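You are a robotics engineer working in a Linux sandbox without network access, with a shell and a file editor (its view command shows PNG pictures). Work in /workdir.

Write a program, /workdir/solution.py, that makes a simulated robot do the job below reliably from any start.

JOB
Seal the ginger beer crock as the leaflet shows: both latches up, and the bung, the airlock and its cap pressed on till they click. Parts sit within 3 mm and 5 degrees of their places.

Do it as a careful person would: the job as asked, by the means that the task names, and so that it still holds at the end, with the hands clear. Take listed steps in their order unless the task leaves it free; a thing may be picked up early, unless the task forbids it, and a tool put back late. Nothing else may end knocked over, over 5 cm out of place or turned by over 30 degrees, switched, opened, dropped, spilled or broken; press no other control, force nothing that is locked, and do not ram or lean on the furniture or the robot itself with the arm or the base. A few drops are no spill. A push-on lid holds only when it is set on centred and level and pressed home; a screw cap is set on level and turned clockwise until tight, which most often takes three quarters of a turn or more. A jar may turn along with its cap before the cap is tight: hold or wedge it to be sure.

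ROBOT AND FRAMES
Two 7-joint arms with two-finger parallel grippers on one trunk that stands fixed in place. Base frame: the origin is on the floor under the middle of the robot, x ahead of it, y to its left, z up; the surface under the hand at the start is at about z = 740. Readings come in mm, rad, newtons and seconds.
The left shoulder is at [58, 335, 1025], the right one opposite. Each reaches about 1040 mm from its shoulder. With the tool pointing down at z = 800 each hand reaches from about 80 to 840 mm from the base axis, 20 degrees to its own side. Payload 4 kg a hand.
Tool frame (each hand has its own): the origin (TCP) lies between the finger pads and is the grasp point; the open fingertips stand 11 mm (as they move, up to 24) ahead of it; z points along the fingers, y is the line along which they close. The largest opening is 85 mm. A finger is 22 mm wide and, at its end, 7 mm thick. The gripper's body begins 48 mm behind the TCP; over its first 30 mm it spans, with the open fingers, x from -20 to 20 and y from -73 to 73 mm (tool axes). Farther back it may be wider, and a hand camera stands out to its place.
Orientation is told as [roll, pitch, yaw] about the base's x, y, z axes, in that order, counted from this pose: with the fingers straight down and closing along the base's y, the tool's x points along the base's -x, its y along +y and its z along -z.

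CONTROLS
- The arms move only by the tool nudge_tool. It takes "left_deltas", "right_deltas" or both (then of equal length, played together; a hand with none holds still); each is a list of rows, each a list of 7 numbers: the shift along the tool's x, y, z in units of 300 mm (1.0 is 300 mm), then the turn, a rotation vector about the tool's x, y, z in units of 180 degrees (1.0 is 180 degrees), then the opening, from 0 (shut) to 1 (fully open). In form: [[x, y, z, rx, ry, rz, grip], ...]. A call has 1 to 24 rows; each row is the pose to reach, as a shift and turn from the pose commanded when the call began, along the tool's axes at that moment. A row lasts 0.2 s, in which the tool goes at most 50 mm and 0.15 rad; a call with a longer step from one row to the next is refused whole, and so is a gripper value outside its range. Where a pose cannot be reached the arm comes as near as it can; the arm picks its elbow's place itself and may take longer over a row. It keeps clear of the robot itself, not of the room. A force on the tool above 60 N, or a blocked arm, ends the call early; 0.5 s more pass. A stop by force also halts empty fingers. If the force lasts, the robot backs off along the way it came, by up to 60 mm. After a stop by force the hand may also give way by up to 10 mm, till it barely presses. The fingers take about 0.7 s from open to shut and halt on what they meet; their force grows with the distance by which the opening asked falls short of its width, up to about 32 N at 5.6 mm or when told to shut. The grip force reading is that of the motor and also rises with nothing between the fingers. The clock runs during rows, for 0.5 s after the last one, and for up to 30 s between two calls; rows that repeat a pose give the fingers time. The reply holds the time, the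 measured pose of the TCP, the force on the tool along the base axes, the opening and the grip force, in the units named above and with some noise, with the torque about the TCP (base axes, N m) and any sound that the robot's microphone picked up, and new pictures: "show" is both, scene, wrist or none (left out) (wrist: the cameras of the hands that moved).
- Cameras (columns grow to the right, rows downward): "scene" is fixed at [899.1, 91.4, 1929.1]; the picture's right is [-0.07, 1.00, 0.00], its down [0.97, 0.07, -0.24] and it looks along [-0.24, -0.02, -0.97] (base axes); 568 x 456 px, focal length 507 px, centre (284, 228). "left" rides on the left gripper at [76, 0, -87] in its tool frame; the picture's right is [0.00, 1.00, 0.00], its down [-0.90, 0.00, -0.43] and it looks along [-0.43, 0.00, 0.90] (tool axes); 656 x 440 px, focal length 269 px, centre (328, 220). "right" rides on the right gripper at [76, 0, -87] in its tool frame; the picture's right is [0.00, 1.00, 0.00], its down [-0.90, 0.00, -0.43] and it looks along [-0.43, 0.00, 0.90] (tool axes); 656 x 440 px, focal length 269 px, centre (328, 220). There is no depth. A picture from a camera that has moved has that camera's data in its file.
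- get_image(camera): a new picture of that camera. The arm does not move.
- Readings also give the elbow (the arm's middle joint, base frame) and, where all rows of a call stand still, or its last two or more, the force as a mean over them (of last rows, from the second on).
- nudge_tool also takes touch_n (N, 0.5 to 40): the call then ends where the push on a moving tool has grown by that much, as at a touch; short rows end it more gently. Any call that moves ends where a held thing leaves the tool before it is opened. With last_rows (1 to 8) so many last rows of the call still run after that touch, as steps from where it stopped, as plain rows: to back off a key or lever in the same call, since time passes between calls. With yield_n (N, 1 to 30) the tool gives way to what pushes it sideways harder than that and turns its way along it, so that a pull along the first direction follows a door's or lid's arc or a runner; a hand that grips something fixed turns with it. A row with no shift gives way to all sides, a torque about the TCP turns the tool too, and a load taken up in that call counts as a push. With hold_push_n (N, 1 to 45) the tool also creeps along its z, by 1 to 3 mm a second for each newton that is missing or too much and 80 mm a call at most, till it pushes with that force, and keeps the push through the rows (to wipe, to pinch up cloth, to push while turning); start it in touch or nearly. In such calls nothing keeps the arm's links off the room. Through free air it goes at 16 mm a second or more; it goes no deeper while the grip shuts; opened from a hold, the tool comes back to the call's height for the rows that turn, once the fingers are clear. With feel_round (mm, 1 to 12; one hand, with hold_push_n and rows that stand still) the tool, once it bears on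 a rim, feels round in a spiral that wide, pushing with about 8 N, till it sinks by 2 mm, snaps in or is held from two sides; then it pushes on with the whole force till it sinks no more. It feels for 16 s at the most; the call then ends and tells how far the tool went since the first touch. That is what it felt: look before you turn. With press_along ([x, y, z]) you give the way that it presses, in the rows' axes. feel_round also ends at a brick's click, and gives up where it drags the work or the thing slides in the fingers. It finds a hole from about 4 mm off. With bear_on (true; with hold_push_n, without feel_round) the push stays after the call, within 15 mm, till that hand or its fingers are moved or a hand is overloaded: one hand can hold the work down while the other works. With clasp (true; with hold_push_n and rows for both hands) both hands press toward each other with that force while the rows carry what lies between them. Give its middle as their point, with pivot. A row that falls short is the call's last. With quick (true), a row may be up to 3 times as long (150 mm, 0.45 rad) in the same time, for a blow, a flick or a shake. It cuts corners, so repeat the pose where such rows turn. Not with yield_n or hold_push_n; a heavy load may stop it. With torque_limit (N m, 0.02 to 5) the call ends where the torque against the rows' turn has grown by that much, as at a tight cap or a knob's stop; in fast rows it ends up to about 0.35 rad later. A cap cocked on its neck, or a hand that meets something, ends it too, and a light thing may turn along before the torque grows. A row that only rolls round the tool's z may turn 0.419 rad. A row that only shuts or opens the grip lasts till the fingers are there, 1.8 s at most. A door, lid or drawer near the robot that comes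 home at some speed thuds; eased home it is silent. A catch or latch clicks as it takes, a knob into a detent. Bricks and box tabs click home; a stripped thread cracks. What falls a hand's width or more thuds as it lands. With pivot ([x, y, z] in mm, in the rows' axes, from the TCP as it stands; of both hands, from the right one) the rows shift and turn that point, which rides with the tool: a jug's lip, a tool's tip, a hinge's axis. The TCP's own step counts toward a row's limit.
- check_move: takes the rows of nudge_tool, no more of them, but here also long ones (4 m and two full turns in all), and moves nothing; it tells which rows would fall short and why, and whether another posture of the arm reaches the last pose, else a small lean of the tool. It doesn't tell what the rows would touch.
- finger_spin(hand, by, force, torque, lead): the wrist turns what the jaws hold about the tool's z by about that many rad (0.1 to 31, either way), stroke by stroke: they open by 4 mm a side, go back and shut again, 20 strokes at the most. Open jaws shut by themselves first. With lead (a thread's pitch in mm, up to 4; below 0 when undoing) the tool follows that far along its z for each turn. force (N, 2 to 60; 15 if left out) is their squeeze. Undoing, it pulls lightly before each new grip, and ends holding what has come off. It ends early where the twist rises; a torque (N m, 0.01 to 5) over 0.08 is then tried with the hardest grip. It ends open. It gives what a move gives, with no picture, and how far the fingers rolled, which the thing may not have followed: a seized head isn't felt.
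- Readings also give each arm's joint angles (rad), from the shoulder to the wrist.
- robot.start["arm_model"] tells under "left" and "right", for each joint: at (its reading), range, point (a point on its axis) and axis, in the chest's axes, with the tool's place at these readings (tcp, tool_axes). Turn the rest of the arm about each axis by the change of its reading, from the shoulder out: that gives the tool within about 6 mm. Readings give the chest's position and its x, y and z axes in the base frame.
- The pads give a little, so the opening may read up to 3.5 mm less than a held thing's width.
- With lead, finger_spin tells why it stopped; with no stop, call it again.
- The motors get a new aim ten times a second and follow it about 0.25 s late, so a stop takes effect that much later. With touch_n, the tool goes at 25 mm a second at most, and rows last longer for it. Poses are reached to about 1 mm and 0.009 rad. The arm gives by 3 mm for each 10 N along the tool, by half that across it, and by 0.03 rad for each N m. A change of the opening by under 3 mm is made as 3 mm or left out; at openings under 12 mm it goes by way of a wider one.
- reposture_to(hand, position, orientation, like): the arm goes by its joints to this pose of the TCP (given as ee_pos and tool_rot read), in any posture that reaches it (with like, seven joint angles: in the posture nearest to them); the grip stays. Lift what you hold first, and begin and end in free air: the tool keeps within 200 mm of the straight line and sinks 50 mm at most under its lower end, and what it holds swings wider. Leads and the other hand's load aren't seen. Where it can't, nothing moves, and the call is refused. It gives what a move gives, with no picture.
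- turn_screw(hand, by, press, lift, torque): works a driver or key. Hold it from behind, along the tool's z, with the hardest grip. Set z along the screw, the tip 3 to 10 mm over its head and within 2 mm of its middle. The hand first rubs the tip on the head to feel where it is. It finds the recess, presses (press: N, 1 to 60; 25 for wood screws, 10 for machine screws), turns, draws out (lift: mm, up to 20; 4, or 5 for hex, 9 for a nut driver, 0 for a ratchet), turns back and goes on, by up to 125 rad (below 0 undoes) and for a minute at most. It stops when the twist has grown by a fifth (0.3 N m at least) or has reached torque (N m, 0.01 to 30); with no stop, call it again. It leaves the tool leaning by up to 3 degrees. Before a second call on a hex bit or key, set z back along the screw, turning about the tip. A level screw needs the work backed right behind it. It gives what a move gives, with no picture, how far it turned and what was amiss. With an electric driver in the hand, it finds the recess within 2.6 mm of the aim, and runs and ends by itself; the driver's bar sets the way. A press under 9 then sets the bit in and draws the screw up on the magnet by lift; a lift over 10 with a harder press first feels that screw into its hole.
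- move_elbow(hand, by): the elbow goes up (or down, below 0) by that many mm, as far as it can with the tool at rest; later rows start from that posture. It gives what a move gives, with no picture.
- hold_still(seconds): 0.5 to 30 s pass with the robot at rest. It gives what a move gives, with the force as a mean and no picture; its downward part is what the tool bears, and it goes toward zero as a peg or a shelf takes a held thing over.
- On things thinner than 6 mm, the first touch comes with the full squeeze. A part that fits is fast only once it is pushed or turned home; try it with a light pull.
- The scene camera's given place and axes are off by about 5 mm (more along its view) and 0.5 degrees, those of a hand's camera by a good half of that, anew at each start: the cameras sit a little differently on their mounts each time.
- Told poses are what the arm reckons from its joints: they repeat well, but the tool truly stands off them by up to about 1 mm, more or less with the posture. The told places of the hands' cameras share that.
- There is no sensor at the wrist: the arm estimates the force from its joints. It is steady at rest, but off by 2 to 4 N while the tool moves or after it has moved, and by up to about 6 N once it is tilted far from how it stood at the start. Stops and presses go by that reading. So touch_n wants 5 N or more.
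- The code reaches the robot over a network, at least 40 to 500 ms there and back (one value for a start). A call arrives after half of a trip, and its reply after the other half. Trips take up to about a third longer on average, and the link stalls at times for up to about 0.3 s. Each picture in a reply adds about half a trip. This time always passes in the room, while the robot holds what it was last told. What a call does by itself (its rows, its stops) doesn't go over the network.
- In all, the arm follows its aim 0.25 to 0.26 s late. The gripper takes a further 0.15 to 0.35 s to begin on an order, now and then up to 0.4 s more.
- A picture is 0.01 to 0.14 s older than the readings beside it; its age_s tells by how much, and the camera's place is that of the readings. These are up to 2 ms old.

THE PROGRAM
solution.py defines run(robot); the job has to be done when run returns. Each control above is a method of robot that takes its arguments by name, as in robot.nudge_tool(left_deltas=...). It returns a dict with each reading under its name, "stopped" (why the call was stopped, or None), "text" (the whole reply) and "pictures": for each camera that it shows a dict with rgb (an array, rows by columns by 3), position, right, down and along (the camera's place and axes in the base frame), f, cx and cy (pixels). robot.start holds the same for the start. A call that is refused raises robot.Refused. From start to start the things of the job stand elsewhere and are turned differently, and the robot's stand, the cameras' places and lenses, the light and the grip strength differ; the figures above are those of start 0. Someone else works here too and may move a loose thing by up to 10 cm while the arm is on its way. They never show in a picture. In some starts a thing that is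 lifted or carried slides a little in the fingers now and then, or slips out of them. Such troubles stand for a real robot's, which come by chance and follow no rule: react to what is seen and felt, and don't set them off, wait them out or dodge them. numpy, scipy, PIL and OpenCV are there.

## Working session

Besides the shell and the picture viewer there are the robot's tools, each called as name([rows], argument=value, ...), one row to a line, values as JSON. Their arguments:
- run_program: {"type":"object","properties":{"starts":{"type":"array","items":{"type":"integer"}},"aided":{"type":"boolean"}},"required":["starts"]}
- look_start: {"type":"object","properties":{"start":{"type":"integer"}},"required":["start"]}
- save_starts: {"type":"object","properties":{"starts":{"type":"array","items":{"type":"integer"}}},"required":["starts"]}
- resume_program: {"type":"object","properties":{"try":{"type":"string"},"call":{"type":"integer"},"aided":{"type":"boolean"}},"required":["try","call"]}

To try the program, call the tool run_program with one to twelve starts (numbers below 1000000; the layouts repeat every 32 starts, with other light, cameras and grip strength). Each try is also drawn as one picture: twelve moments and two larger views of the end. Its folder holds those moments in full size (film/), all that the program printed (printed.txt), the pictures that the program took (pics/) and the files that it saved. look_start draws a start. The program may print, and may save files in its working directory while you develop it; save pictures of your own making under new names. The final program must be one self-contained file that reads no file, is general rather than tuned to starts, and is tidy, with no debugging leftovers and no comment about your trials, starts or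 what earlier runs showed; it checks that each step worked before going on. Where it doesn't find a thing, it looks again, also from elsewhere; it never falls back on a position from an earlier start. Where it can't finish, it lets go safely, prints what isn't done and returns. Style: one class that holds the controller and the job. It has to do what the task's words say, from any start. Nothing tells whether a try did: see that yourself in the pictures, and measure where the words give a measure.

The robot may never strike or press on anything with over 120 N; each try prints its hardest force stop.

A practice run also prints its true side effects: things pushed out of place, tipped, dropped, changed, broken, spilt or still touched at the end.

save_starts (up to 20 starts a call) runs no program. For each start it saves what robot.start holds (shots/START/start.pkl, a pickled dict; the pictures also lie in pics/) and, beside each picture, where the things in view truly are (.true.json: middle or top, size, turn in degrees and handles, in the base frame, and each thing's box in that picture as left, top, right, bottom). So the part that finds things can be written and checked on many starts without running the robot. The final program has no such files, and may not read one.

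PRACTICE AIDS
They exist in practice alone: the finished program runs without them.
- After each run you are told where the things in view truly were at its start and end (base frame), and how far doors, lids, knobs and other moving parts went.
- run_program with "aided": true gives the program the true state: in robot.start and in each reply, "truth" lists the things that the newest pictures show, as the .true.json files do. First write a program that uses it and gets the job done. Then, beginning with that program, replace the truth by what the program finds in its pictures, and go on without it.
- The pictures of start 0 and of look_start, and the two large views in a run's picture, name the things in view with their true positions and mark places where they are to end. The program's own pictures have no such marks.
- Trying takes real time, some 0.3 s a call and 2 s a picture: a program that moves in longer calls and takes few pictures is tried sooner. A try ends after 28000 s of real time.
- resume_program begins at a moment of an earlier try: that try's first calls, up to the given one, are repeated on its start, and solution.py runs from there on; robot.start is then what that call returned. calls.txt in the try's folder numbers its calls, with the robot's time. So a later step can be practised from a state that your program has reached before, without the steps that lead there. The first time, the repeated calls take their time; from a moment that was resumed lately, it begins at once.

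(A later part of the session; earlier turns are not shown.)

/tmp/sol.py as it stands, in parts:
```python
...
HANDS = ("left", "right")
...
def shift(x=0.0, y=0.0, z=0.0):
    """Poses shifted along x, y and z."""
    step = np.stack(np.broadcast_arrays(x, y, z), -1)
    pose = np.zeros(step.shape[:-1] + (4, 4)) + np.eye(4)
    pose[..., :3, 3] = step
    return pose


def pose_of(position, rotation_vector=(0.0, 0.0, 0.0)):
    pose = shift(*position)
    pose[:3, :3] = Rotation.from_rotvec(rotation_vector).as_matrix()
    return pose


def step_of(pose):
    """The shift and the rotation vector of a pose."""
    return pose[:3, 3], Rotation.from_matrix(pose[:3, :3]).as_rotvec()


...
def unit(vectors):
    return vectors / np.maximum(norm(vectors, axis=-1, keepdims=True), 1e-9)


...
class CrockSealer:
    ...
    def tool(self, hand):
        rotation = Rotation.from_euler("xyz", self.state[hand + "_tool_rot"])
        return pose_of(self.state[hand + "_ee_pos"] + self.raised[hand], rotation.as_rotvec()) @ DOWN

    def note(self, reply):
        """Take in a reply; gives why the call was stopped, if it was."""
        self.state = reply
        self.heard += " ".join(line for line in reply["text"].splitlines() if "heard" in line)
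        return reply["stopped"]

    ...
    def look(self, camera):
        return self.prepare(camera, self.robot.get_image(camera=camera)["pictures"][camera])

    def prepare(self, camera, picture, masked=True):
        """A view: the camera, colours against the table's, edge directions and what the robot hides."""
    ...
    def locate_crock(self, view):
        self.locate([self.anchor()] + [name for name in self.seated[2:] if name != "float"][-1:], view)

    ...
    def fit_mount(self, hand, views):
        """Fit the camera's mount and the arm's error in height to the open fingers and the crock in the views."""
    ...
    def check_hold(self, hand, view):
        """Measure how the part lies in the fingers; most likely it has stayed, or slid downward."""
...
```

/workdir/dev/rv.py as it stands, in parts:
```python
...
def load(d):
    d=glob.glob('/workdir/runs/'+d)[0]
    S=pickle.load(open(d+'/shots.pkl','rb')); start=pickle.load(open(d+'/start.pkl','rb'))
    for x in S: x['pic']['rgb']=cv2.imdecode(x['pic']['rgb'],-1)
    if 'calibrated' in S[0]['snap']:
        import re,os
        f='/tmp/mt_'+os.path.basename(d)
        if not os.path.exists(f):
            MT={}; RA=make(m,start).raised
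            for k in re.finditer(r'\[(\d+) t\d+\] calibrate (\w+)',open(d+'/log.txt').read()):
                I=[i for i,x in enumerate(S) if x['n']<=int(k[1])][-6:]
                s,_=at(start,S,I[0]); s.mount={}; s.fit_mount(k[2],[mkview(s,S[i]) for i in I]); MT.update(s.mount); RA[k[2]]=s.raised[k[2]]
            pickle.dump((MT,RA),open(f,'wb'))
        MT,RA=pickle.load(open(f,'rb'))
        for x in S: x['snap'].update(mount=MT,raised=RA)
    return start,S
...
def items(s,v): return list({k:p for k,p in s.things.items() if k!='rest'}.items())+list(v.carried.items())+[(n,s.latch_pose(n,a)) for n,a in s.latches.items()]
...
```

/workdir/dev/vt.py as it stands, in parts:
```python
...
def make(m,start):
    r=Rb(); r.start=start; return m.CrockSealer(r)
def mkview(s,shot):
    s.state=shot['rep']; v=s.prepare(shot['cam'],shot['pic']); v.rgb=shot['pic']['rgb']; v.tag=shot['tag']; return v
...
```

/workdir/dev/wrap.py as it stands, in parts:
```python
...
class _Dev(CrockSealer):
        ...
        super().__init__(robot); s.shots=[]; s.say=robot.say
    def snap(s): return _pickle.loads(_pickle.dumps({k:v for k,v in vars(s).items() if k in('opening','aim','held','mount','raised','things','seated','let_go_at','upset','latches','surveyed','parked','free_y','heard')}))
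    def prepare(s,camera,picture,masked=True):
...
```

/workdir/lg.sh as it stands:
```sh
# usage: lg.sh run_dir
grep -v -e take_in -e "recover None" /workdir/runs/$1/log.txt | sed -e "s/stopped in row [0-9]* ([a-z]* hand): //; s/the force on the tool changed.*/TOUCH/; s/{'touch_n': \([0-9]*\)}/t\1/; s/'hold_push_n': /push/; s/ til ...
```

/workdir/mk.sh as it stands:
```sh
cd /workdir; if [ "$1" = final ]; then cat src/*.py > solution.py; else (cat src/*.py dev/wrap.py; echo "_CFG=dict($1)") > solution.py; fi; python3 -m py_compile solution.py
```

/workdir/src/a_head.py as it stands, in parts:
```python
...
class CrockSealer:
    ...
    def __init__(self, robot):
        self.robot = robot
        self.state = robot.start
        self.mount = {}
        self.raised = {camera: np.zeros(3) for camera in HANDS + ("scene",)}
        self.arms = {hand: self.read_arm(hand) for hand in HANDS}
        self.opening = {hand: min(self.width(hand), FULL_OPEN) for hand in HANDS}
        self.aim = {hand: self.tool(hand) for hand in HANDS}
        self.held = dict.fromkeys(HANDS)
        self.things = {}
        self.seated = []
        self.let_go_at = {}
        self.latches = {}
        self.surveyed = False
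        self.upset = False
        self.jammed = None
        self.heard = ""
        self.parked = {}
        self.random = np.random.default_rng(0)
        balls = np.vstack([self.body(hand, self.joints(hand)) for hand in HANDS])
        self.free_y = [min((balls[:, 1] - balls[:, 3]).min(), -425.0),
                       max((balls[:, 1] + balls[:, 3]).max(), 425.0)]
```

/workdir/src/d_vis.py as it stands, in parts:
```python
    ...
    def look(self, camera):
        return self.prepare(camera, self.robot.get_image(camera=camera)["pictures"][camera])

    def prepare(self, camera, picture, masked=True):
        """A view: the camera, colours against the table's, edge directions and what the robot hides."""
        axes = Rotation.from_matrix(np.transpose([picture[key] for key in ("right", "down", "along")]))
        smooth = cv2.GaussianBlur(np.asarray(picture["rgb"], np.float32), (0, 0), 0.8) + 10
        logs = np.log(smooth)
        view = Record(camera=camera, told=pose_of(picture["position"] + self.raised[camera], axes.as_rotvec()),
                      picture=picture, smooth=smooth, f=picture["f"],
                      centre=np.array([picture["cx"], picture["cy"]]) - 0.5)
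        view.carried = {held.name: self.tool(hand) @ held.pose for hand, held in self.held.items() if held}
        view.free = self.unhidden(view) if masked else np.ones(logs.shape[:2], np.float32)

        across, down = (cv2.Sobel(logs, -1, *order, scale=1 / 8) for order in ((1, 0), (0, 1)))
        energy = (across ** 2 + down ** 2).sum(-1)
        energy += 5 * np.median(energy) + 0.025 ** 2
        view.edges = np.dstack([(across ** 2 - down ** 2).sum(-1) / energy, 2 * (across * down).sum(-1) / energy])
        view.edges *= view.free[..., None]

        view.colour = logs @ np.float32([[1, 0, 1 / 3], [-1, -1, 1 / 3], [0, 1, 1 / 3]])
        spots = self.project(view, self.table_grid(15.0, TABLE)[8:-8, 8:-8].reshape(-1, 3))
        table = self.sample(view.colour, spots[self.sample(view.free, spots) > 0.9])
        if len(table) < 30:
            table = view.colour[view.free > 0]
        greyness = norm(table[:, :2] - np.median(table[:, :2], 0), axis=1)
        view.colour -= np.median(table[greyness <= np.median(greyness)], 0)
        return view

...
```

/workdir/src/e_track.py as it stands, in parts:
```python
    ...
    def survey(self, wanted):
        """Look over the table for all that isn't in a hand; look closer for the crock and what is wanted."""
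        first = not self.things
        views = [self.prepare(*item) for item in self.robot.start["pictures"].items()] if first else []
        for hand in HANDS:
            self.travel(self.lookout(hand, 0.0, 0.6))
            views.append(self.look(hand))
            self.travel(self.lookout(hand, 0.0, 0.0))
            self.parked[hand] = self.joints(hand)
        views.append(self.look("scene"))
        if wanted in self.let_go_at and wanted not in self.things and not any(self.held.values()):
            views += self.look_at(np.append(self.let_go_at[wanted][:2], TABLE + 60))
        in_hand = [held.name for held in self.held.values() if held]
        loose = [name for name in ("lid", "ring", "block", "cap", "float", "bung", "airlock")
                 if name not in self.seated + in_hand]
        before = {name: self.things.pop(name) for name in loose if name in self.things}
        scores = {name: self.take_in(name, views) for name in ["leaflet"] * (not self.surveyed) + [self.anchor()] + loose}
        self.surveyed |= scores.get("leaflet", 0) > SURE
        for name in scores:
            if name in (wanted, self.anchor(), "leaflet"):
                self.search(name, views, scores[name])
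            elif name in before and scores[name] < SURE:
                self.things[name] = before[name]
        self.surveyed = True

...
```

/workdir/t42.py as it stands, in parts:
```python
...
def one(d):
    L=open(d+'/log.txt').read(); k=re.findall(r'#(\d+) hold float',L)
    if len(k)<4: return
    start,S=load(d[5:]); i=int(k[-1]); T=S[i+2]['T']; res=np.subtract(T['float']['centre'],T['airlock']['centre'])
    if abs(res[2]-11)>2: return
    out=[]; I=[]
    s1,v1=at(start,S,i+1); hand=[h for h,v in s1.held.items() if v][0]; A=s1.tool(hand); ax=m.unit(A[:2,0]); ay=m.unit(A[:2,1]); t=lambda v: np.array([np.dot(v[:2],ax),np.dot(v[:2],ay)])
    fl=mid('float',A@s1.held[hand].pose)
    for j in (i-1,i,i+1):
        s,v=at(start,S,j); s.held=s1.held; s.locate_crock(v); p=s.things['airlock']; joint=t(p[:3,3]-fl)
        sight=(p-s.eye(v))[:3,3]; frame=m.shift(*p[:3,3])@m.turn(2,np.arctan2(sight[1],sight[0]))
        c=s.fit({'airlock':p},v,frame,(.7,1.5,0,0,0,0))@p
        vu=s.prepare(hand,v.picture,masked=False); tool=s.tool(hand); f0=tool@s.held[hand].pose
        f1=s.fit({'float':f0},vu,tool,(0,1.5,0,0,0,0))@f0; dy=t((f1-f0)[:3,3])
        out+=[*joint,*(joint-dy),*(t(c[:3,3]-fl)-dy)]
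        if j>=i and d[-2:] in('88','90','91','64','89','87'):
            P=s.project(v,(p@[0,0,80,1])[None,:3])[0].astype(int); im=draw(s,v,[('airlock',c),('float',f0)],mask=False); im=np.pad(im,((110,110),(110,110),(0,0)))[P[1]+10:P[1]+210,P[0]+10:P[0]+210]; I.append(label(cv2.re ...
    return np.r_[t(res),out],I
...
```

View /workdir/m.png

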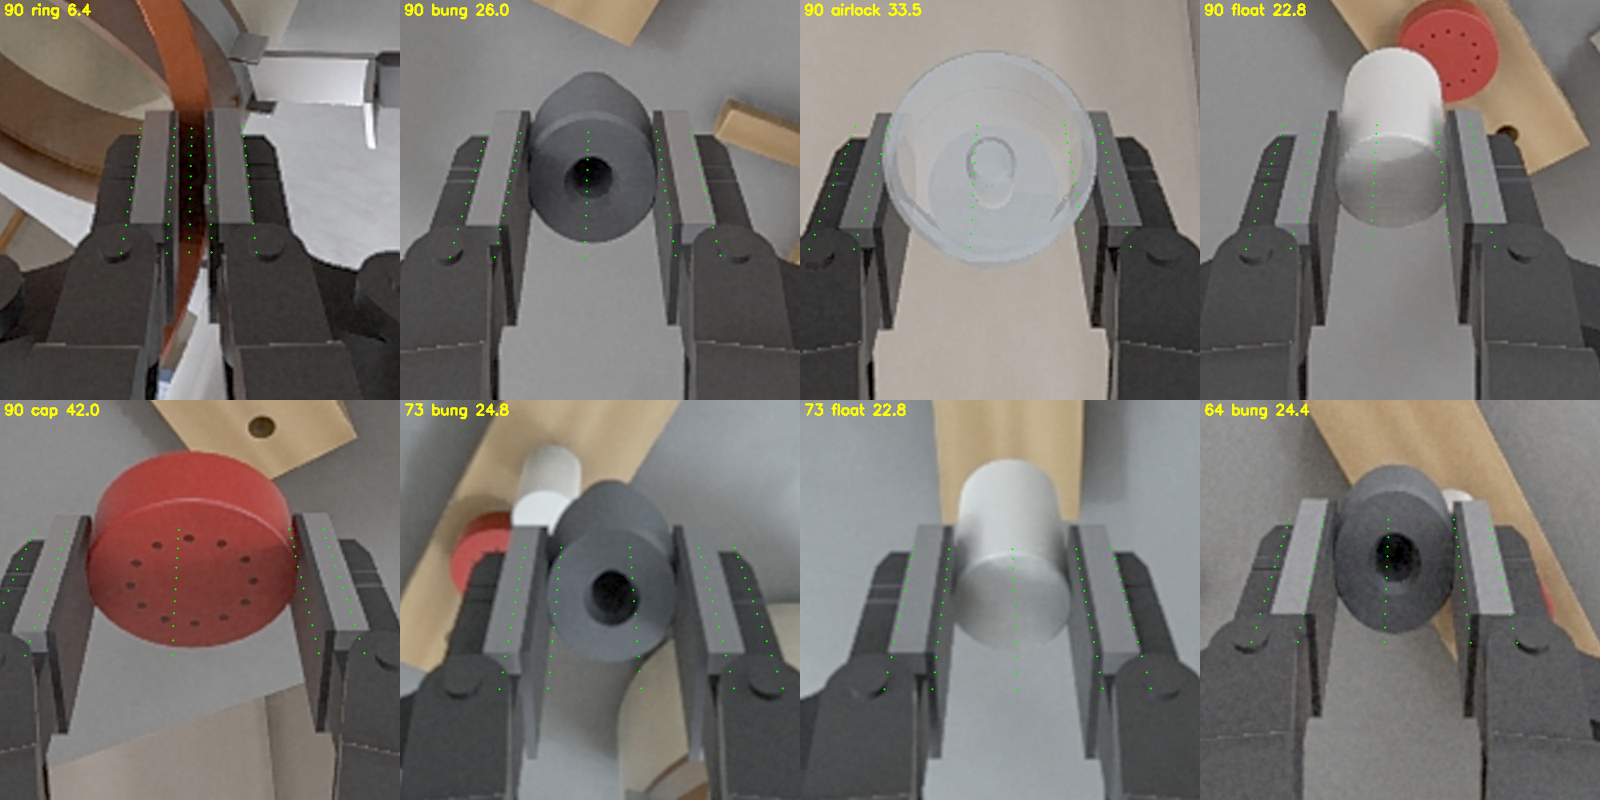

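```bash
cd /workdir && cat > t45.py <<'E'
from dev.rv import *
import re
for d in sys.argv[1:]:
    start,S=load(d); print(d); last={}
    for i,x in enumerate(S):
        h=x['cam']
        if h=='scene': continue
        s,v=at(start,S,i); rel=m.inv(s.tool(h))@v.told; o,r=m.step_of(m.inv(m.shift(*m.CAMERA))@rel)
        e=np.r_[o,np.degrees(r)].round(1)
        if h not in last or np.abs(e-last[h]).max()>.45: print(i,x['n'],h,e,x['tag'],'mount',m.step_of(s.mount[h])[0].round(1) if h in s.mount else '',np.degrees(np.arccos(-s.tool(h)[2,2])).round())
        last[h]=e
E
OMP_NUM_THREADS=1 python3 t45.py 037_start90 036_start73
```

```text
037_start90
1 0 right [ -0.4   1.1   0.6 -20.1 -19.9  88.3]  mount  0.0
2 0 left [  1.5  -0.9   0.1 -20.  -19.9  88.4]  mount  0.0
3 3 left [ -0.6   0.8  -0.9 -19.9 -20.   88.4]  mount  34.0
4 7 right [  0.6  -0.8   0.8 -20.  -20.   88.4]  mount  34.0
7 14 right [ -0.8  -0.9   0.4 -19.9 -20.1  88.3]  mount  17.0
9 18 right [ -0.5  -0.5   0.7 -20.1 -20.1  88.4]  mount  17.0
11 22 right [  1.1  -1.4   0.4 -20.1 -20.   88.2]  mount  17.0
12 25 right [  0.8  -1.    1.  -20.  -20.1  88.4]  mount [ 3.1  2.  -4.5] 0.0
13 27 right [  0.   -1.1   1.  -20.  -20.1  88.4]  mount [ 3.1  2.  -4.5] 0.0
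20 49 right [  0.   -0.9  -0.5 -19.8 -20.   88.3]  mount [ 3.1  2.  -4.5] 0.0
21 51 right [ -0.3  -0.5   0.9 -20.1 -20.   88.4]  mount [ 3.1  2.  -4.5] 17.0
23 56 right [ -0.2  -0.2   0.8 -20.  -20.   88.5]  mount [ 3.1  2.  -4.5] 18.0
24 60 right [ -0.9  -0.4   1.  -20.  -20.   88.4] hold mount [ 3.1  2.  -4.5] 17.0
27 71 right [  0.2  -1.    1.2 -20.  -20.   88.5]  mount [ 3.1  2.  -4.5] 34.0
29 75 right [  1.1  -0.6   0.7 -19.9 -20.   88.4]  mount [ 3.1  2.  -4.5] 0.0
31 80 right [  0.1  -1.    1.2 -20.  -20.1  88.3]  mount [ 3.1  2.  -4.5] 37.0
32 82 right [  0.4  -0.2   1.4 -20.  -20.   88.5]  mount [ 3.1  2.  -4.5] 34.0
33 86 right [  0.4  -0.7   0.6 -20.  -20.   88.4] hold mount [ 3.1  2.  -4.5] 37.0
34 89 right [  0.5  -1.    1.1 -20.  -20.2  88.4] hold mount [ 3.1  2.  -4.5] 36.0
35 92 right [  1.3   0.2   1.2 -20.  -19.9  88.4] hold mount [ 3.1  2.  -4.5] 33.0
38 103 right [  0.9   0.2   1.1 -19.9 -19.9  88.5]  mount [ 3.1  2.  -4.5] 33.0
39 108 left [ -0.5   1.3  -0.1 -20.  -20.1  88.4]  mount  17.0
40 110 left [  1.    1.2   0.3 -20.1 -20.1  88.3]  mount  17.0
41 112 left [  1.8  -0.3  -0.1 -20.1 -19.9  88.3]  mount  17.0
42 114 left [  1.6   0.7   0.3 -20.1 -20.   88.4]  mount  17.0
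43 116 left [  1.3   1.6  -0.8 -19.9 -20.   88.5]  mount  17.0
44 118 left [  0.2   1.7  -0.1 -19.9 -20.2  88.3]  mount  17.0
48 130 left [  0.4   1.   -0.4 -20.  -20.1  88.3] hold mount [-1.7 -2.7  0.9] 0.0
49 133 left [  1.2   1.   -0.3 -20.1 -20.   88.3] hold mount [-1.7 -2.7  0.9] 0.0
56 169 right [  0.9  -0.8   0.7 -19.9 -20.   88.4]  mount [ 3.1  2.  -4.5] 0.0
58 175 right [  1.3  -0.5   0.5 -19.9 -20.1  88.4] hold mount [ 3.1  2.  -4.5] 0.0
63 196 right [ -0.5  -0.5   1.  -20.1 -20.   88.4]  mount [ 3.1  2.  -4.5] 18.0
68 213 left [ -0.4   0.8  -0.6 -20.  -20.   88.4]  mount [-1.7 -2.7  0.9] 34.0
69 216 right [  0.4  -1.1   0.2 -20.  -20.   88.4]  mount [ 3.1  2.  -4.5] 34.0
72 222 right [  1.4  -0.3   0.5 -19.9 -20.1  88.4]  mount [ 3.1  2.  -4.5] 35.0
73 225 right [ -0.1   1.    0.4 -19.9 -20.   88.5]  mount [ 3.1  2.  -4.5] 45.0
74 227 right [  0.9   0.9   0.7 -20.1 -19.9  88.4]  mount [ 3.1  2.  -4.5] 45.0
76 234 right [  0.4   1.5  -0.2 -20.  -19.9  88.3] hold mount [ 3.1  2.  -4.5] 45.0
77 237 right [  0.5   1.    0.9 -20.  -19.9  88.4] hold mount [ 3.1  2.  -4.5] 45.0
79 249 right [  0.3   0.9   0.4 -19.9 -19.8  88.4]  mount [ 3.1  2.  -4.5] 45.0
80 252 right [  0.4   1.3   0.9 -20.  -19.8  88.5]  mount [ 3.1  2.  -4.5] 0.0
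83 261 right [  0.1   1.5   0.3 -20.  -19.9  88.4] hold mount [ 3.1  2.  -4.5] 0.0
84 263 right [  0.3   1.2   0.8 -20.  -19.9  88.4] hold mount [ 3.1  2.  -4.5] 0.0
85 266 right [ -0.3   1.3   0.2 -20.  -19.9  88.5] hold mount [ 3.1  2.  -4.5] 0.0
86 269 right [  0.2   1.2   0.2 -20.  -19.9  88.5]  mount [ 3.1  2.  -4.5] 0.0
91 285 right [  0.6   1.3   0.9 -19.9 -19.9  88.4] hold mount [ 3.1  2.  -4.5] 10.0
92 288 right [  0.1   1.1   0.7 -20.  -19.9  88.5] hold mount [ 3.1  2.  -4.5] 10.0
93 291 right [  0.2   1.1   0.2 -19.9 -19.9  88.4] hold mount [ 3.1  2.  -4.5] 10.0
036_start73
1 0 right [  1.2   0.8   0.3 -20.1 -20.   88.4]  mount  0.0
2 0 left [  0.2  -1.1   0.  -20.  -20.   88.5]  mount  0.0
3 3 left [  0.8   1.7   0.2 -19.9 -20.1  88.4]  mount  34.0
4 7 right [ -0.3  -1.3  -0.1 -20.  -19.9  88.4]  mount  34.0
6 12 right [  0.3  -0.5  -0.1 -19.8 -19.9  88.5]  mount  17.0
7 14 right [ -0.5  -1.2   0.8 -20.  -20.1  88.2]  mount  17.0
8 16 right [ -1.   -0.1   0.6 -20.  -19.9  88.4]  mount  17.0
9 18 right [ -1.2   0.6   1.  -20.  -19.9  88.4]  mount  17.0
10 20 right [ -0.3  -0.5   0.7 -20.  -19.9  88.4]  mount  17.0
11 22 right [  0.3  -0.7   0.3 -19.9 -20.   88.6]  mount  17.0
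12 25 right [  0.4  -1.1   0.8 -20.  -20.   88.4]  mount [2.9 0.7 4.4] 20.0
13 27 right [ -0.6  -1.3   0.6 -19.9 -20.   88.4]  mount [2.9 0.7 4.4] 20.0
14 31 right [  0.3  -1.    0.5 -19.9 -20.   88.4] hold mount [2.9 0.7 4.4] 20.0
15 34 right [  0.1  -0.9  -0.2 -19.9 -19.9  88.5] hold mount [2.9 0.7 4.4] 20.0
16 36 right [  1.9  -0.3   0.1 -19.9 -19.9  88.6] hold mount [2.9 0.7 4.4] 21.0
17 39 right [  1.   -0.6   0.5 -20.  -20.   88.4] hold mount [2.9 0.7 4.4] 20.0
18 42 right [  0.8  -0.9   1.  -20.  -20.   88.4]  mount [2.9 0.7 4.4] 20.0
19 47 right [  0.3  -0.7   0.7 -19.9 -19.9  88.5]  mount [2.9 0.7 4.4] 21.0
21 53 left [  1.8   0.3   0.1 -20.  -20.1  88.3]  mount  17.0
22 55 left [  1.6  -0.7   0.7 -20.2 -20.   88.5]  mount  17.0
23 57 left [  1.1  -0.5   0.6 -20.  -20.   88.4]  mount  17.0
24 59 left [  1.4   0.9   0.4 -19.9 -20.   88.6]  mount  17.0
25 61 left [  0.1   1.8   0.5 -19.9 -20.   88.5]  mount  17.0
26 64 left [  0.3   1.8  -0.6 -19.9 -20.   88.5]  mount [-3.9 -1.2  3. ] 0.0
27 66 left [  0.2   1.4   0.2 -20.  -20.   88.4]  mount [-3.9 -1.2  3. ] 0.0
30 76 left [  1.5   1.4  -0.4 -20.  -20.1  88.4] hold mount [-3.9 -1.2  3. ] 0.0
33 88 left [  1.7  -0.1   0.5 -20.  -20.   88.4]  mount [-3.9 -1.2  3. ] 12.0
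34 90 left [  2.2  -0.1   0.5 -20.  -20.1  88.5]  mount [-3.9 -1.2  3. ] 12.0
35 99 left [  1.7   0.2   0.1 -20.  -20.1  88.5]  mount [-3.9 -1.2  3. ] 0.0
37 110 left [  0.4  -1.2  -0.1 -20.  -20.   88.4]  mount [-3.9 -1.2  3. ] 0.0
41 121 left [  1.1  -1.1  -0.3 -20.  -20.   88.5] hold mount [-3.9 -1.2  3. ] 0.0
43 133 left [  1.2  -0.7   0.1 -20.  -20.1  88.4]  mount [-3.9 -1.2  3. ] 0.0
44 138 right [  1.1   0.1   0.  -19.8 -20.   88.6]  mount [2.9 0.7 4.4] 32.0
45 140 right [  1.1  -0.6  -0.1 -20.  -19.9  88.5]  mount [2.9 0.7 4.4] 32.0
46 144 right [  1.3   0.2  -0.2 -20.  -20.   88.5] hold mount [2.9 0.7 4.4] 32.0
47 147 right [  1.8  -0.1   0.5 -20.1 -20.1  88.4] hold mount [2.9 0.7 4.4] 32.0
48 150 right [  0.8  -0.6   1.1 -20.1 -20.   88.4] hold mount [2.9 0.7 4.4] 60.0
51 167 left [  0.4   0.8  -0.6 -20.  -19.9  88.5]  mount [-3.9 -1.2  3. ] 0.0
52 169 left [  0.2   1.1   0.6 -19.9 -20.   88.4]  mount [-3.9 -1.2  3. ] 0.0
53 173 left [  0.6   1.8  -0.  -19.9 -20.   88.5] hold mount [-3.9 -1.2  3. ] 0.0
54 176 left [  1.1   1.2  -0.5 -20.  -19.9  88.5] hold mount [-3.9 -1.2  3. ] 0.0
55 179 left [  0.6   0.8  -0.4 -19.9 -20.   88.4] hold mount [-3.9 -1.2  3. ] 0.0
56 182 left [ -0.1   1.3  -0.5 -19.9 -20.   88.5] hold mount [-3.9 -1.2  3. ] 0.0
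57 185 left [ -0.1   1.5   0.2 -19.9 -20.   88.5]  mount [-3.9 -1.2  3. ] 0.0
59 192 left [  0.5   1.3  -0.1 -19.9 -20.   88.4]  mount [-3.9 -1.2  3. ] 0.0
63 204 left [ -0.5   1.4  -1.1 -19.7 -19.9  88.5] hold mount [-3.9 -1.2  3. ] 0.0
64 207 left [  0.3   1.4  -0.1 -19.9 -20.   88.4] hold mount [-3.9 -1.2  3. ] 0.0
```

```bash
cd /workdir && cat dev/vt.py | head -30; cat > t46.py <<'E'
# calibration with the camera's pose taken from the picture or from the tool
from dev.rv import *
import re
from multiprocessing import Pool
def one(d):
    L=open(d+'/log.txt').read(); start,S=load(d[5:]); out=[]; H=[]
    for k in re.finditer(r'\[(\d+) t\d+\] calibrate (\w+)',L):
        I=[i for i,x in enumerate(S) if x['n']<=int(k[1])][-6:]; h=k[2]; row=[]
        i0=[i for i,x in enumerate(S) if x['cam']==h][0]; s,v=at(start,S,i0); ride=m.inv(s.tool(h))@v.told
        for mode in (0,1):
            s,_=at(start,S,I[-1]); s.mount.pop(h,None); V=[]
            for i in I:
                s1,v=at(start,S,i)
                if mode: v.told=s1.tool(h)@ride
                V.append(v)
            if mode:
                P=s.prepare
                def prep(c,p,masked=True):
                    v=P(c,p,masked); v.told=s.tool(h)@ride; return v
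                s.prepare=prep
            ls=m.least_squares; R=[]
            def spy(f,x,**kw):
                r=ls(f,x,**kw); R.append(r); return r
            m.least_squares=spy
            try: s.fit_mount(h,V)
            except InterruptedError: pass
            m.least_squares=ls
            row+=[np.sqrt(np.mean(R[-1].fun**2)),s.raised[h][2],*np.degrees(m.step_of(s.mount[h])[1])]
        out.append(row)
    for n in ('float','cap'):
        k=re.findall(r'#(\d+) hold %s .*?err (\S+) (\S+) (\S+)'%n,L)
        for a in k[:1]:
            s,v=at(start,S,int(a[0])); h=v.camera; T=s.tool(h); o=(v.told-T@m.shift(*m.CAMERA))[:3,3]; y=T[:3,1]
            H.append([o@y,np.array(a[1:],float)@y,*o,h=='left'])
    return out,H
if __name__=='__main__':
    D=sorted(sum((glob.glob('runs/'+a) for a in sys.argv[1:]),[])); O=Pool(2).map(one,D,1); R=np.array(sum((o[0] for o in O),[])); H=np.array(sum((o[1] for o in O),[]))
    print(len(R),R.mean(0).round(2),R.std(0).round(2),'diff',(R[:,5:]-R[:,:5]).std(0).round(2))
    print('hold err vs offset',np.polyfit(H[:,0],H[:,1],1).round(2),H[:,:2].std(0).round(2))
    for l in (0,1): print(H[H[:,5]==l,2:5].mean(0).round(2),H[H[:,5]==l,2:5].std(0).round(2))
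E
OMP_NUM_THREADS=1 python3 t46.py '036_*' '037_*' 2>&1 | tail
```

```text
from dev.data import *
import cv2
np.set_printoptions(precision=2,suppress=True,linewidth=160)
class Rb: pass
def make(m,start):
    r=Rb(); r.start=start; return m.CrockSealer(r)
def mkview(s,shot):
    s.state=shot['rep']; v=s.prepare(shot['cam'],shot['pic']); v.rgb=shot['pic']['rgb']; v.tag=shot['tag']; return v
def draw(s,v,items,k=1,mask=True,col=(0,255,0)):
    im=cv2.resize(np.ascontiguousarray(v.rgb),None,fx=k,fy=k,interpolation=cv2.INTER_CUBIC)
    if mask:
        f=cv2.resize(v.free,None,fx=k,fy=k,interpolation=cv2.INTER_NEAREST); e=(cv2.dilate(f,np.ones((3,3)))!=f); im[e]=(255,0,255)
    for n,p in items:
        o=s.outline(n,p,v)
        for u in (s.project(v,o.points)+.5)*k-.5: cv2.circle(im,(int(round(u[0]*16)),int(round(u[1]*16))),16 if k>1 else 8,col,-1,cv2.LINE_AA,4)
    return im
39 [ 0.48  0.6   0.14 -0.03 -0.01  0.46  0.52  0.16 -0.11  0.06] [0.07 0.51 0.2  0.37 0.22 0.07 0.43 0.21 0.22 0.18] diff [0.1  0.33 0.18 0.33 0.14]
hold err vs offset [-0.34 -0.06] [0.89 0.71]
[ 0.43  0.19 -0.48] [0.72 0.75 0.21]
[ 0.45 -0.31  0.11] [0.21 1.41 0.12]
```

```bash
cd /workdir && cp -r src src_bak5 && cat > /tmp/e1.py <<'E'
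from dev.ed import *
rep('''        return self.prepare(camera, self.robot.get_image(camera=camera)["pictures"][camera])
''','''        self.note(self.robot.get_image(camera=camera))
        return self.prepare(camera, self.state["pictures"][camera])

    @staticmethod
    def told_place(picture):
        axes = Rotation.from_matrix(np.transpose([picture[key] for key in ("right", "down", "along")]))
        return pose_of(picture["position"], axes.as_rotvec())
''')
rep('''        axes = Rotation.from_matrix(np.transpose([picture[key] for key in ("right", "down", "along")]))
        smooth =''','''        told = self.tool(camera) @ self.rides[camera] if camera in HANDS else self.told_place(picture)
        smooth =''')
rep('''        view = Record(camera=camera, told=pose_of(picture["position"] + self.raised[camera], axes.as_rotvec()),
                      picture=picture, smooth=smooth, f=picture["f"],
''','''        view = Record(camera=camera, told=told, picture=picture, smooth=smooth, f=picture["f"],
''')
rep('''        self.raised = {camera: np.zeros(3) for camera in HANDS + ("scene",)}
''','''        self.raised = {hand: np.zeros(3) for hand in HANDS}
        self.rides = {hand: inv(self.tool(hand)) @ self.told_place(self.state["pictures"][hand]) for hand in HANDS}
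''')
rep('''        first = not self.things
        views = [self.prepare(*item) for item in self.robot.start["pictures"].items()] if first else []
''','''        views = [self.prepare(*item) for item in self.state["pictures"].items() if self.state is self.robot.start]
''')
E
PYTHONPATH=. python3 /tmp/e1.py && sh mk.sh "" && grep -n "pictures" dev/*.py t3*.py | head -20; ls runs/036_start73; python3 -c "
import pickle
s=pickle.load(open('/workdir/runs/036_start73/start.pkl','rb')); print(list(s))
S=pickle.load(open('/workdir/runs/036_start73/shots.pkl','rb')); print([(x['cam'],x['n']) for x in S[:5]]); print({k:v for k,v in S[5]['pic'].items() if k!='rgb'}, S[5]['rep']['left_tool_rot'], S[5]['rep']['left_ee_pos'])"
```

```text
dev/lib0.py:47:        rep=s.note(s.r.get_image(camera=cam)); P=rep['pictures'][cam]
dev/lib0.py:48:        s.shots.append(dict(tag=tag,cam=cam,pic=P,rep={k:v for k,v in s.last.items() if k!='pictures'},T=dict(s.T)))
dev/rect.py:16:        im=rect(d['pictures']['scene'],740,-100,1300,-900,900,6).copy()
dev/survey_collect.py:10:        shots.append(dict(tag=tag,cam=cam,pic=P,rep={k:v for k,v in s.state.items() if k not in('pictures','arm_model','truth')},T=T))
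dev/survey_collect.py:12:        rep=robot.get_image(camera=cam); note(rep); keep(cam,rep['pictures'][cam],tag)
dev/survey_collect.py:14:    for c,P in robot.start['pictures'].items(): keep(c,P,'start')
dev/survey_collect.py:22:        pickle.dump(shots,open('shots.pkl','wb')); pickle.dump({k:v for k,v in robot.start.items() if k not in('pictures','truth')},open('start.pkl','wb'))
dev/wrap.py:34:        s.shots.append(dict(tag='',n=s.robot.n,cam=camera,pic=picture,rep={k:x for k,x in s.state.items() if k not in('pictures','arm_model','truth')},T=dict(s.robot.T),snap=s.snap())); return v
dev/wrap.py:108:        _pickle.dump(s.shots,open('shots.pkl','wb')); _pickle.dump({k:v for k,v in robot.start.items() if k not in('pictures','truth')},open('start.pkl','wb'))
calls.txt
film
film.png
log.txt
pics
printed.txt
shots.pkl
solution.py
start.pkl
['stopped', 'text', 't', 'left_ee_pos', 'left_tool_rot', 'left_force', 'left_wrist_torque', 'left_gripper_width', 'left_finger_force', 'left_joint angles', 'left_elbow', 'right_ee_pos', 'right_tool_rot', 'right_force', 'right_wrist_torque', 'right_gripper_width', 'right_finger_force', 'right_joint angles', 'right_elbow', 'chest position', 'chest axes', 'arm_model']
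[('scene', 0), ('right', 0), ('left', 0), ('left', 3), ('right', 7)]
{'position': array([ 290.9,  -31.9, 1909.9]), 'right': array([ 0.3974, -0.9176,  0.    ]), 'down': array([-0.8817, -0.3818, -0.2773]), 'along': array([ 0.2544,  0.1102, -0.9608]), 'f': 544.1, 'cx': 284.0, 'cy': 228.0, 'age_s': 0.09} [0.0, -0.002, -3.141] [340.1, 280.1, 1110.3]
```

```bash
cd /workdir && rm -rf src && cp -r src_bak5 src && rm -f /tmp/mt_* && cat > /tmp/e1.py <<'E'
from dev.ed import *
rep('''        return self.prepare(camera, self.robot.get_image(camera=camera)["pictures"][camera])
''','''        self.note(self.robot.get_image(camera=camera))
        return self.prepare(camera, self.state["pictures"][camera])

    def camera_pose(self, camera, picture):
        """A hand's camera is fixed to its tool, so its told place is used once only."""
        axes = Rotation.from_matrix(np.transpose([picture[key] for key in ("right", "down", "along")]))
        told = pose_of(picture["position"], axes.as_rotvec())
        if camera not in HANDS:
            return told
        return self.tool(camera) @ self.rides.setdefault(camera, inv(self.tool(camera)) @ told)
''')
rep('''        axes = Rotation.from_matrix(np.transpose([picture[key] for key in ("right", "down", "along")]))
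        smooth =''','''        smooth =''')
rep('''        view = Record(camera=camera, told=pose_of(picture["position"] + self.raised[camera], axes.as_rotvec()),
                      picture=picture, smooth=smooth, f=picture["f"],
                      centre=np.array([picture["cx"], picture["cy"]]) - 0.5)
''','''        view = Record(camera=camera, told=self.camera_pose(camera, picture), picture=picture, smooth=smooth,
                      f=picture["f"], centre=np.array([picture["cx"], picture["cy"]]) - 0.5)
''')
rep('''        self.raised = {camera: np.zeros(3) for camera in HANDS + ("scene",)}
''','''        self.rides = {}
        self.raised = {hand: np.zeros(3) for hand in HANDS}
''')
rep('''        first = not self.things
        views = [self.prepare(*item) for item in self.robot.start["pictures"].items()] if first else []
''','''        views = [] if self.things else [self.look(camera) for camera in ("scene",) + HANDS]
''')
E
PYTHONPATH=. python3 /tmp/e1.py && sed -i "s/'opening','aim','held','mount',/'opening','aim','held','mount','rides',/" dev/wrap.py && python3 - <<'E'
p='/workdir/dev/rv.py'; t=open(p).read()
t=t.replace("""    if 'calibrated' in S[0]['snap']:
        import re,os
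""","""    if 'rides' not in S[0]['snap']:
        import re,os
        s=make(m,start); [mkview(s,x) for x in S[:3]]
        for x in S: x['snap']['rides']=s.rides
""")
open(p,'w').write(t)
E
sh mk.sh "" && OMP_NUM_THREADS=1 python3 t43.py '036_*' '037_*' 2>&1 | tail -40
```

```text
65 | b +0.0 -0.2 -0.5 -0.5 (0.71) | a +0.0 +0.0 +0.0 +0.0 (0.63) | f -0.8 -0.5 -0.2 +0.0 (0.61) res +0.7 | c +0.0 +0.0 +0.0 -0.2 (0.85)
67 | b -0.5 -0.5 -0.5 -0.5 (0.64) | a +0.5 +0.5 +0.2 +0.2 (0.75) | f -0.2 -0.2 -0.2 -0.5 (0.39) res -1.0 | c +0.0 -0.5 -0.2 -0.2 (0.81)
69 | b +0.2 +0.2 +0.0 +0.0 (0.64) | a +0.0 +0.2 +0.2 +0.2 (0.60) | f +0.0 +0.2 +0.5 +0.5 (0.59) res -1.0 | c +0.0 +0.0 -0.2 +0.2 (0.77)
71 | b -0.2 +0.5 +0.2 -0.2 (0.64) | a +0.0 +0.0 +0.0 +0.0 (0.68) | f -0.2 -0.5 -0.2 -0.2 (0.54) res -1.0 | c +0.0 +0.0 -0.5 -0.2 (0.81)
73 | b +0.0 +0.0 +0.8 +0.0 (0.72) | a +0.0 +0.0 +0.0 -0.2 (0.52) | f +0.0 +0.0 -0.2 -0.2 (0.55) res +0.0 | c +0.0 +0.2 +0.5 +0.2 (0.79)
75 | b +0.0 +0.0 -0.2 -0.2 (0.68) | a +0.5 +0.2 +0.2 +0.2 (0.63) | f -0.2 -0.2 +0.0 +0.0 (0.64) res -1.0 | c +0.2 +0.2 +0.5 +0.5 (0.86)
88 | b +0.2 +0.2 -0.2 -0.2 (0.57) | a +0.2 +0.5 +0.2 +0.2 (0.62) | f +0.0 +0.0 -0.2 -0.2 (0.50) res -2.2 | c +0.5 +0.5 +0.2 +0.2 (0.74)
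90 | b +0.2 -0.2 -0.5 +0.2 (0.63) | a -0.2 -0.2 -0.2 -0.2 (0.80) | f +0.2 -0.2 +0.2 +0.2 (0.62) res +1.9 | c +0.0 +0.0 -0.2 -0.2 (0.76)
92 | b +0.0 +0.2 +0.2 +0.5 (0.70) | a +2.8 -1.0 +3.0 +2.8 (0.17)
94 | b -0.5 -0.5 -0.5 -0.2 (0.64) | a -0.2 +0.0 -0.2 -0.2 (0.61) | f -0.2 -0.2 -0.2 -0.2 (0.48) res +0.3 | c +0.0 +0.2 +0.5 +0.2 (0.86)
64 | b +0.2 +0.2 +0.2 -0.2 (0.69) | a -0.2 -0.5 -0.2 -0.2 (0.74) | f +0.0 +0.0 +0.2 +0.0 (0.63) res +2.0 | c +0.0 +0.2 +0.2 +0.2 (0.80)
66 | b -0.5 -0.5 -0.5 -0.2 (0.64) | a +0.0 +0.0 +0.0 +0.0 (0.62) | f -0.5 -0.8 -0.5 -0.5 (0.44) res -1.0 | c +0.0 -0.2 -0.2 -0.2 (0.87)
68 | b -0.2 -0.2 -0.2 +0.0 (0.62) | a +0.0 +0.2 +0.0 +0.0 (0.59) | f +0.0 +0.0 +0.2 -0.2 (0.46) res +1.0 | c +0.2 +0.0 +0.0 +0.0 (0.87)
70 | b -0.5 +0.0 -0.5 +0.0 (0.72) | a +0.2 +0.2 +0.0 +0.0 (0.55) | f -0.8 -0.8 -0.2 -0.2 (0.46) res -1.0 | c +0.0 -0.2 -0.2 +0.0 (0.80)
72 | b +0.0 -0.2 +0.0 -0.5 (0.66) | a +0.0 +0.0 +0.0 -0.5 (0.52) | f -0.2 -0.2 -0.2 -0.2 (0.52) res +0.0 | c +0.0 -0.2 -0.2 -0.5 (0.82)
74 | b +0.0 -0.2 +0.0 +0.0 (0.61) | a +0.0 +0.0 +0.0 +0.0 (0.63) | f +0.0 +0.0 +0.0 -0.2 (0.53) res +0.0 | c +0.2 -0.5 +0.0 +0.0 (0.73)
89 | b +0.2 +0.0 +0.2 +0.0 (0.64) | a +0.2 +0.2 +0.2 +0.2 (0.65) | f -0.2 -0.2 -0.2 -0.2 (0.61) res -1.4 | c +0.2 +0.0 +0.0 -0.2 (0.88)
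91 | b +0.5 -0.2 -0.8 +0.5 (0.56) | a +0.0 +0.0 +0.0 +0.0 (0.44) | f +0.0 -0.2 -0.2 +0.0 (0.56) res +2.1 | c +0.0 +0.0 -0.2 +0.0 (0.71)
93 | b -0.5 -0.5 -0.2 -0.2 (0.68) | a +0.2 +0.2 +0.0 +0.0 (0.58)
95 | b -0.5 +0.0 +0.2 -0.2 (0.63) | a -0.2 +0.0 +0.0 +0.0 (0.52) | f +0.0 +0.0 -0.5 -0.5 (0.49) res +0.9 | c +0.0 -0.8 -0.2 -0.5 (0.80)
1.2299181151090903 [1.16 1.21 1.19 1.19] 1.1767698355227538
```

```bash
cd /workdir && cat > t47.py <<'E'
# replay of the float's placing with the new camera pose: predicted against true offset
from dev.rv import *
import re
from multiprocessing import Pool
def one(d):
    L=open(d+'/log.txt').read(); k=re.findall(r'#(\d+) hold float',L)
    if len(k)<4: return
    start,S=load(d[5:]); i=int(k[-1]); T=S[i+2]['T']; res=np.subtract(T['float']['centre'],T['airlock']['centre'])
    if abs(res[2]-11)>2: return
    s,v=at(start,S,int(k[-4])); held=s.held; hand=v.camera
    for j in k[-4:]:
        s,v=at(start,S,int(j)); s.held=held; s.check_hold(hand,v)
    s1,v1=at(start,S,i+1); A=s1.tool(hand); ax=m.unit(A[:2,0]); ay=m.unit(A[:2,1]); t=lambda v: np.array([np.dot(v[:2],ax),np.dot(v[:2],ay)])
    fl=mid('float',A@held[hand].pose); out=[]
    for j in (i,i+1):
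        s,v=at(start,S,j); s.held=held; s.locate_crock(v); s.locate_crock(v); out+=[*t(fl-s.things['airlock'][:3,3])]
    return np.r_[t(res),out]
if __name__=='__main__':
    D=sorted(sum((glob.glob('runs/'+a) for a in sys.argv[1:]),[])); R=np.array([r for r in Pool(2).map(one,D,1) if r is not None]); print(len(R),'res',R[:,:2].mean(0).round(2),R[:,:2].std(0).round(2))
    for n in (2,4): E=R[:,:2]-R[:,n:n+2]; print(E.mean(0).round(2),E.std(0).round(2),np.abs(E).max(0).round(1))
E
OMP_NUM_THREADS=1 python3 t47.py '033_*' '036_*' '037_*' 2>&1 | tail; cat t36.py
```

```text
28 res [ 0.47 -0.19] [0.59 1.05]
[ 0.21 -0.29] [0.66 0.63] [1.6 1.6]
[ 0.18 -0.31] [0.6  0.65] [1.9 1.7]
# first survey replay: scores and errors of everything
from dev.rv import *
from multiprocessing import Pool
def one(d):
    try: start,S=load(d[5:])
    except Exception as e: return None
    cams=[x['cam'] for x in S]
    if cams[3:6]!=['left','right','scene'] or S[5]['snap']['things']: return None
    s,_=at(start,S,5); s.mount={}; V=[mkview(s,S[k]) for k in range(6)]
    T={}
    for k in range(6): T.update(S[k]['T'])
    out={}
    for n in ("leaflet","crock","lid", "ring", "block", "cap", "float", "bung", "airlock"):
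        sc=s.take_in(n,V); e=None
        if n in T and n in s.things and n!='leaflet':
            e=(mid(n,s.things[n]) if n!='block' else s.things[n][:3,3]+[0,0,14.5])-T[n]['centre']
        out[n]=(sc,e)
    return d,out
if __name__=='__main__':
    D=sorted(sum((glob.glob('runs/'+a) for a in sys.argv[1:]),[]))
    R=[r for r in Pool(2).map(one,D,1) if r]; print(len(R))
    for n in R[0][1]:
        sc=np.array([r[1][n][0] for r in R]); E=np.array([np.linalg.norm(r[1][n][1]) if r[1][n][1] is not None else 0 for r in R])
        print(n,'score med %.2f err med %.1f'%(np.median(sc),np.median(E)),' '.join(f"{R[i][0][5:8]}/{R[i][0][14:]}:{sc[i]:.2f},{E[i]:.0f}" for i in range(len(R)) if sc[i]<(.6 if n=='leaflet' else .45) or E[i]>9))
```

```bash
cd /workdir && sh lg.sh 037_start91 | grep -B9 -A6 "missed"; sh lg.sh 037_start92 | grep -B9 -A6 "missed"; cat runs/037_start9[12]/printed.txt | head -40; grep -h "hold " runs/03[3-7]_*/log.txt | awk '{for(i=1;i<=NF;i++) if($i=="w") print $5,$(i+1)}' | python3 -c "
import sys,numpy as np,collections
D=collections.defaultdict(list)
for l in sys.stdin: a,b=l.split(); D[a].append(float(b))
for k,v in D.items(): print(k,np.sort(v)[:12],np.percentile(v,[50,99,100]))"
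```

```text
ring: let fall for practice
airlock: let fall for practice
cap: the fingers missed the cap
The crock is sealed.
ring: let fall for practice
lid: the fingers missed the lid
airlock: let fall for practice
airlock: the airlock doesn't go in
airlock: the airlock isn't where it was
airlock: the airlock is out of reach
airlock: the airlock isn't to be seen
airlock: the airlock isn't to be seen
airlock: the airlock isn't to be seen
Not done: airlock, float, cap.
ring [2.3 6.1 6.1 6.1 6.3 6.3 6.3 6.3 6.3 6.3 6.3 6.3] [8.    8.951 9.   ]
lid [40.4 40.4 40.4 40.4 40.7 40.7 40.7 40.7 40.8 40.8 40.8 40.8] [41.6 42.  42. ]
bung [23.6 23.6 23.6 23.7 23.7 23.7 23.9 23.9 23.9 23.9 23.9 23.9] [25.3   31.673 32.   ]
airlock [22.8 22.8 22.8 22.8 22.8 22.8 22.8 22.8 22.8 33.5 33.5 33.5] [34.6 71.8 71.8]
float [22.3 22.3 22.3 22.3 22.4 22.4 22.4 22.4 22.4 22.4 22.4 22.4] [22.8 22.9 22.9]
cap [41.2 41.2 41.2 41.2 41.2 41.2 41.2 41.6 41.6 41.6 41.6 41.6] [41.9 42.1 42.1]
```

```bash
cd /workdir && sh lg.sh 037_start91 | grep -A14 "===== cap"; sh lg.sh 037_start92 | grep -A14 "===== lid"
```

```text
[248 t408] ===== cap cpu 59
[248 t408] pick cap right cost 5.9 lean 0 open 64
[251 t412] #79 locate cap 0.82 610.8 -405.9 740.0 err 1.8 0.1 0.5 tilt 0.0/180
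[251 t412] pick cap right cost -0.0 lean 135 open 64
[255 t421] #80 locate cap 0.80 611.4 -405.7 755.0 err 2.4 0.3 0.5 tilt 180.0/180
[257 t423] #81 locate cap 0.81 610.5 -405.5 755.0 err 1.5 0.5 0.5 tilt 180.0/180
[259 t426]    r t12 [600.3, -408.2, 764.8] F [-1, -1, -1] w 64.4  
[261 t428] #82 hold cap 0.79 d -0.5 0.0 -0.5 w 41.2 err 0.8 0.4 -0.5 tilt 180.0/179 true -6.1 0.1 18.8
[264 t431] #83 hold cap 0.86 d -0.5 0.0 0.5 w 41.2 err 0.8 1.0 -0.8 tilt 179.9/179 true -6.4 0.8 19.0
[268 t442] #84 hold cap 0.80 d -3.5 -0.0 5.0 w 41.2 err 5.3 -4.3 -0.8 tilt 90.1/90 true -5.5 0.4 20.0
[270 t447]    r t6 [364.7, -108.8, 769.9] F [-2, 0, 2] w 41.2  TOUCH
[271 t449]    r {push2} [364.8, -109.2, 769.9] F [-2, 0, 1] w 41.2  
[274 t452] #85 locate cap 0.86 373.7 -115.9 761.0 err 0.8 -0.2 0.0 tilt 90.0/90
[274 t452] pick cap right cost -1.5 lean 45 open 64
[278 t462] #86 locate cap 0.79 374.7 -114.8 761.0 err 1.9 0.9 0.0 tilt 90.0/90
[76 t161] ===== lid cpu 35
[90 t183] #30 locate crock 0.93 579.3 -109.7 740.0 err -1.7 1.3 -0.1
[90 t183] #31 locate crock 0.94 580.8 -110.6 740.0 err -0.2 0.4 -0.1
[90 t183] #32 locate crock 0.86 581.4 -111.7 740.0 err 0.4 -0.7 -0.1
[90 t183] #33 locate crock 0.83 581.2 -111.3 740.0 err 0.2 -0.3 -0.1
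[90 t183] #34 locate crock 0.94 580.5 -110.5 740.0 err -0.5 0.5 -0.1
[90 t183] #35 locate crock 0.89 579.5 -110.2 740.0 err -1.5 0.8 -0.1
[90 t183] calibrate left -1.1 -0.6 4.4 0.27 0.31 -0.23 dz 0.4 err -1.2 -0.3 -0.1
[90 t183] pick lid left cost 3.8 lean 10 open 64
[93 t192] #36 locate lid 0.92 630.7 171.8 740.0 err -1.3 -0.2 0.0
[95 t194] #37 locate lid 0.92 630.8 171.9 740.0 err -1.2 -0.1 0.0
[97 t198]    l t12 [628.3, 172.6, 776.8] F [-1, 2, 0] w 64.4  
[107 t217] pick lid left cost 4.1 lean 10 open 64
[110 t228] #41 locate lid 0.90 670.1 239.9 740.0 err -1.9 -0.1 0.0
[112 t230] #42 locate lid 0.92 670.2 240.2 740.0 err -1.8 0.2 0.0
```

```bash
cd /workdir && sh lg.sh 037_start91 | grep -A44 "===== cap" | tail -30
```

```text
[280 t464] #87 locate cap 0.84 374.9 -115.1 761.0 err 1.9 0.5 0.0 tilt 90.0/90
[282 t467]    r t12 [395.1, -130.1, 770.7] F [1, 1, 0] w 64.4  
[284 t468] #88 hold cap 0.74 d 0.0 -0.0 0.0 w 41.6 err 1.8 -0.7 -0.0 tilt 90.0/90 true 6.3 -0.5 21.7
[287 t472] #89 hold cap 0.74 d -0.0 -0.0 0.0 w 41.6 err 1.2 -0.9 -0.4 tilt 90.0/90 true 6.3 0.1 21.1
[290 t479] #90 hold cap 0.65 d 0.5 0.0 0.5 w 41.6 err 0.4 -0.3 1.7 tilt 0.1/0 true 7.0 -0.1 21.7
[292 t484]    r t6 [372.1, 7.8, 766.9] F [-1, 1, 2] w 41.6  TOUCH
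[293 t486]    r {push2} [372.3, 7.7, 766.9] F [-1, 1, 2] w 41.6  
[296 t489] #91 locate cap 0.80 380.7 0.7 740.0 err 0.7 -0.3 0.5
[296 t489] pick cap right cost 6.6 lean 0 open 64
[299 t494] #92 locate cap 0.84 381.0 1.3 740.0 err 1.0 0.3 0.5
[301 t495] #93 locate cap 0.85 380.5 0.1 740.0 err 0.5 -0.9 0.5
[303 t499]    r t12 [380.6, 0.2, 764.0] F [0, 0, 3] w 64.7  
[316 t524] pick cap left cost -0.0 lean 135 open 64
[320 t534] #98 locate cap 0.86 407.8 85.7 755.0 err 1.8 1.7 0.5 tilt 180.0/0
[320 t534] pick cap right cost 6.4 lean 0 open 64
[325 t547] #99 locate cap 0.86 406.9 84.2 740.0 err 0.9 0.2 0.5
[327 t548] #100 locate cap 0.86 406.2 83.8 740.0 err 0.2 -0.2 0.5
[329 t552]    r t12 [405.7, 83.8, 763.6] F [-2, 1, 2] w 64.4  
[331 t554] #101 hold cap 0.75 d -0.5 0.0 0.0 w 41.6 err -0.4 0.8 -0.5 true -0.4 0.9 16.8
[334 t557] #102 hold cap 0.73 d -0.0 -0.0 -0.0 w 41.6 err -0.9 -0.1 0.2 tilt 0.2/0 true 0.7 0.6 17.5
[337 t562] #103 hold cap 0.70 d 0.0 -0.0 -0.0 w 41.6 err -0.0 0.0 -0.1 tilt 0.3/0 true -0.1 0.1 17.2
[337 t562] #103 locate lid airlock 0.71 654.2 -109.1 852.0 err 1.2 0.9 -0.0
[340 t566] #104 hold cap 0.72 d -0.0 -0.0 0.5 w 41.6 err -0.0 0.9 -0.7 tilt 0.3/0 true -0.3 0.9 17.1
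[340 t566] #104 locate lid airlock 0.70 653.7 -109.2 852.0 err 0.7 0.8 -0.0
[342 t570]    r t7 [654.2, -108.8, 963.9] F [-1, 2, 2] w 41.6  TOUCH
[343 t572]    r {push15} [653.8, -108.9, 962.5] F [-4, 0, 15] w 41.6 ['heard: snap'] 
[344 t574]    r {push2} [653.9, -108.9, 962.5] F [-1, 1, 1] w 41.6  
[348 t579] #105 locate lid airlock 0.83 654.4 -109.0 852.0 err 1.4 1.0 -0.0
[348 t579] #105 confirm cap 0.80 1.00 err 0.4 1.0 -0.5 tilt 0.0/1
[349 t583] END cpu 69.562306179
```

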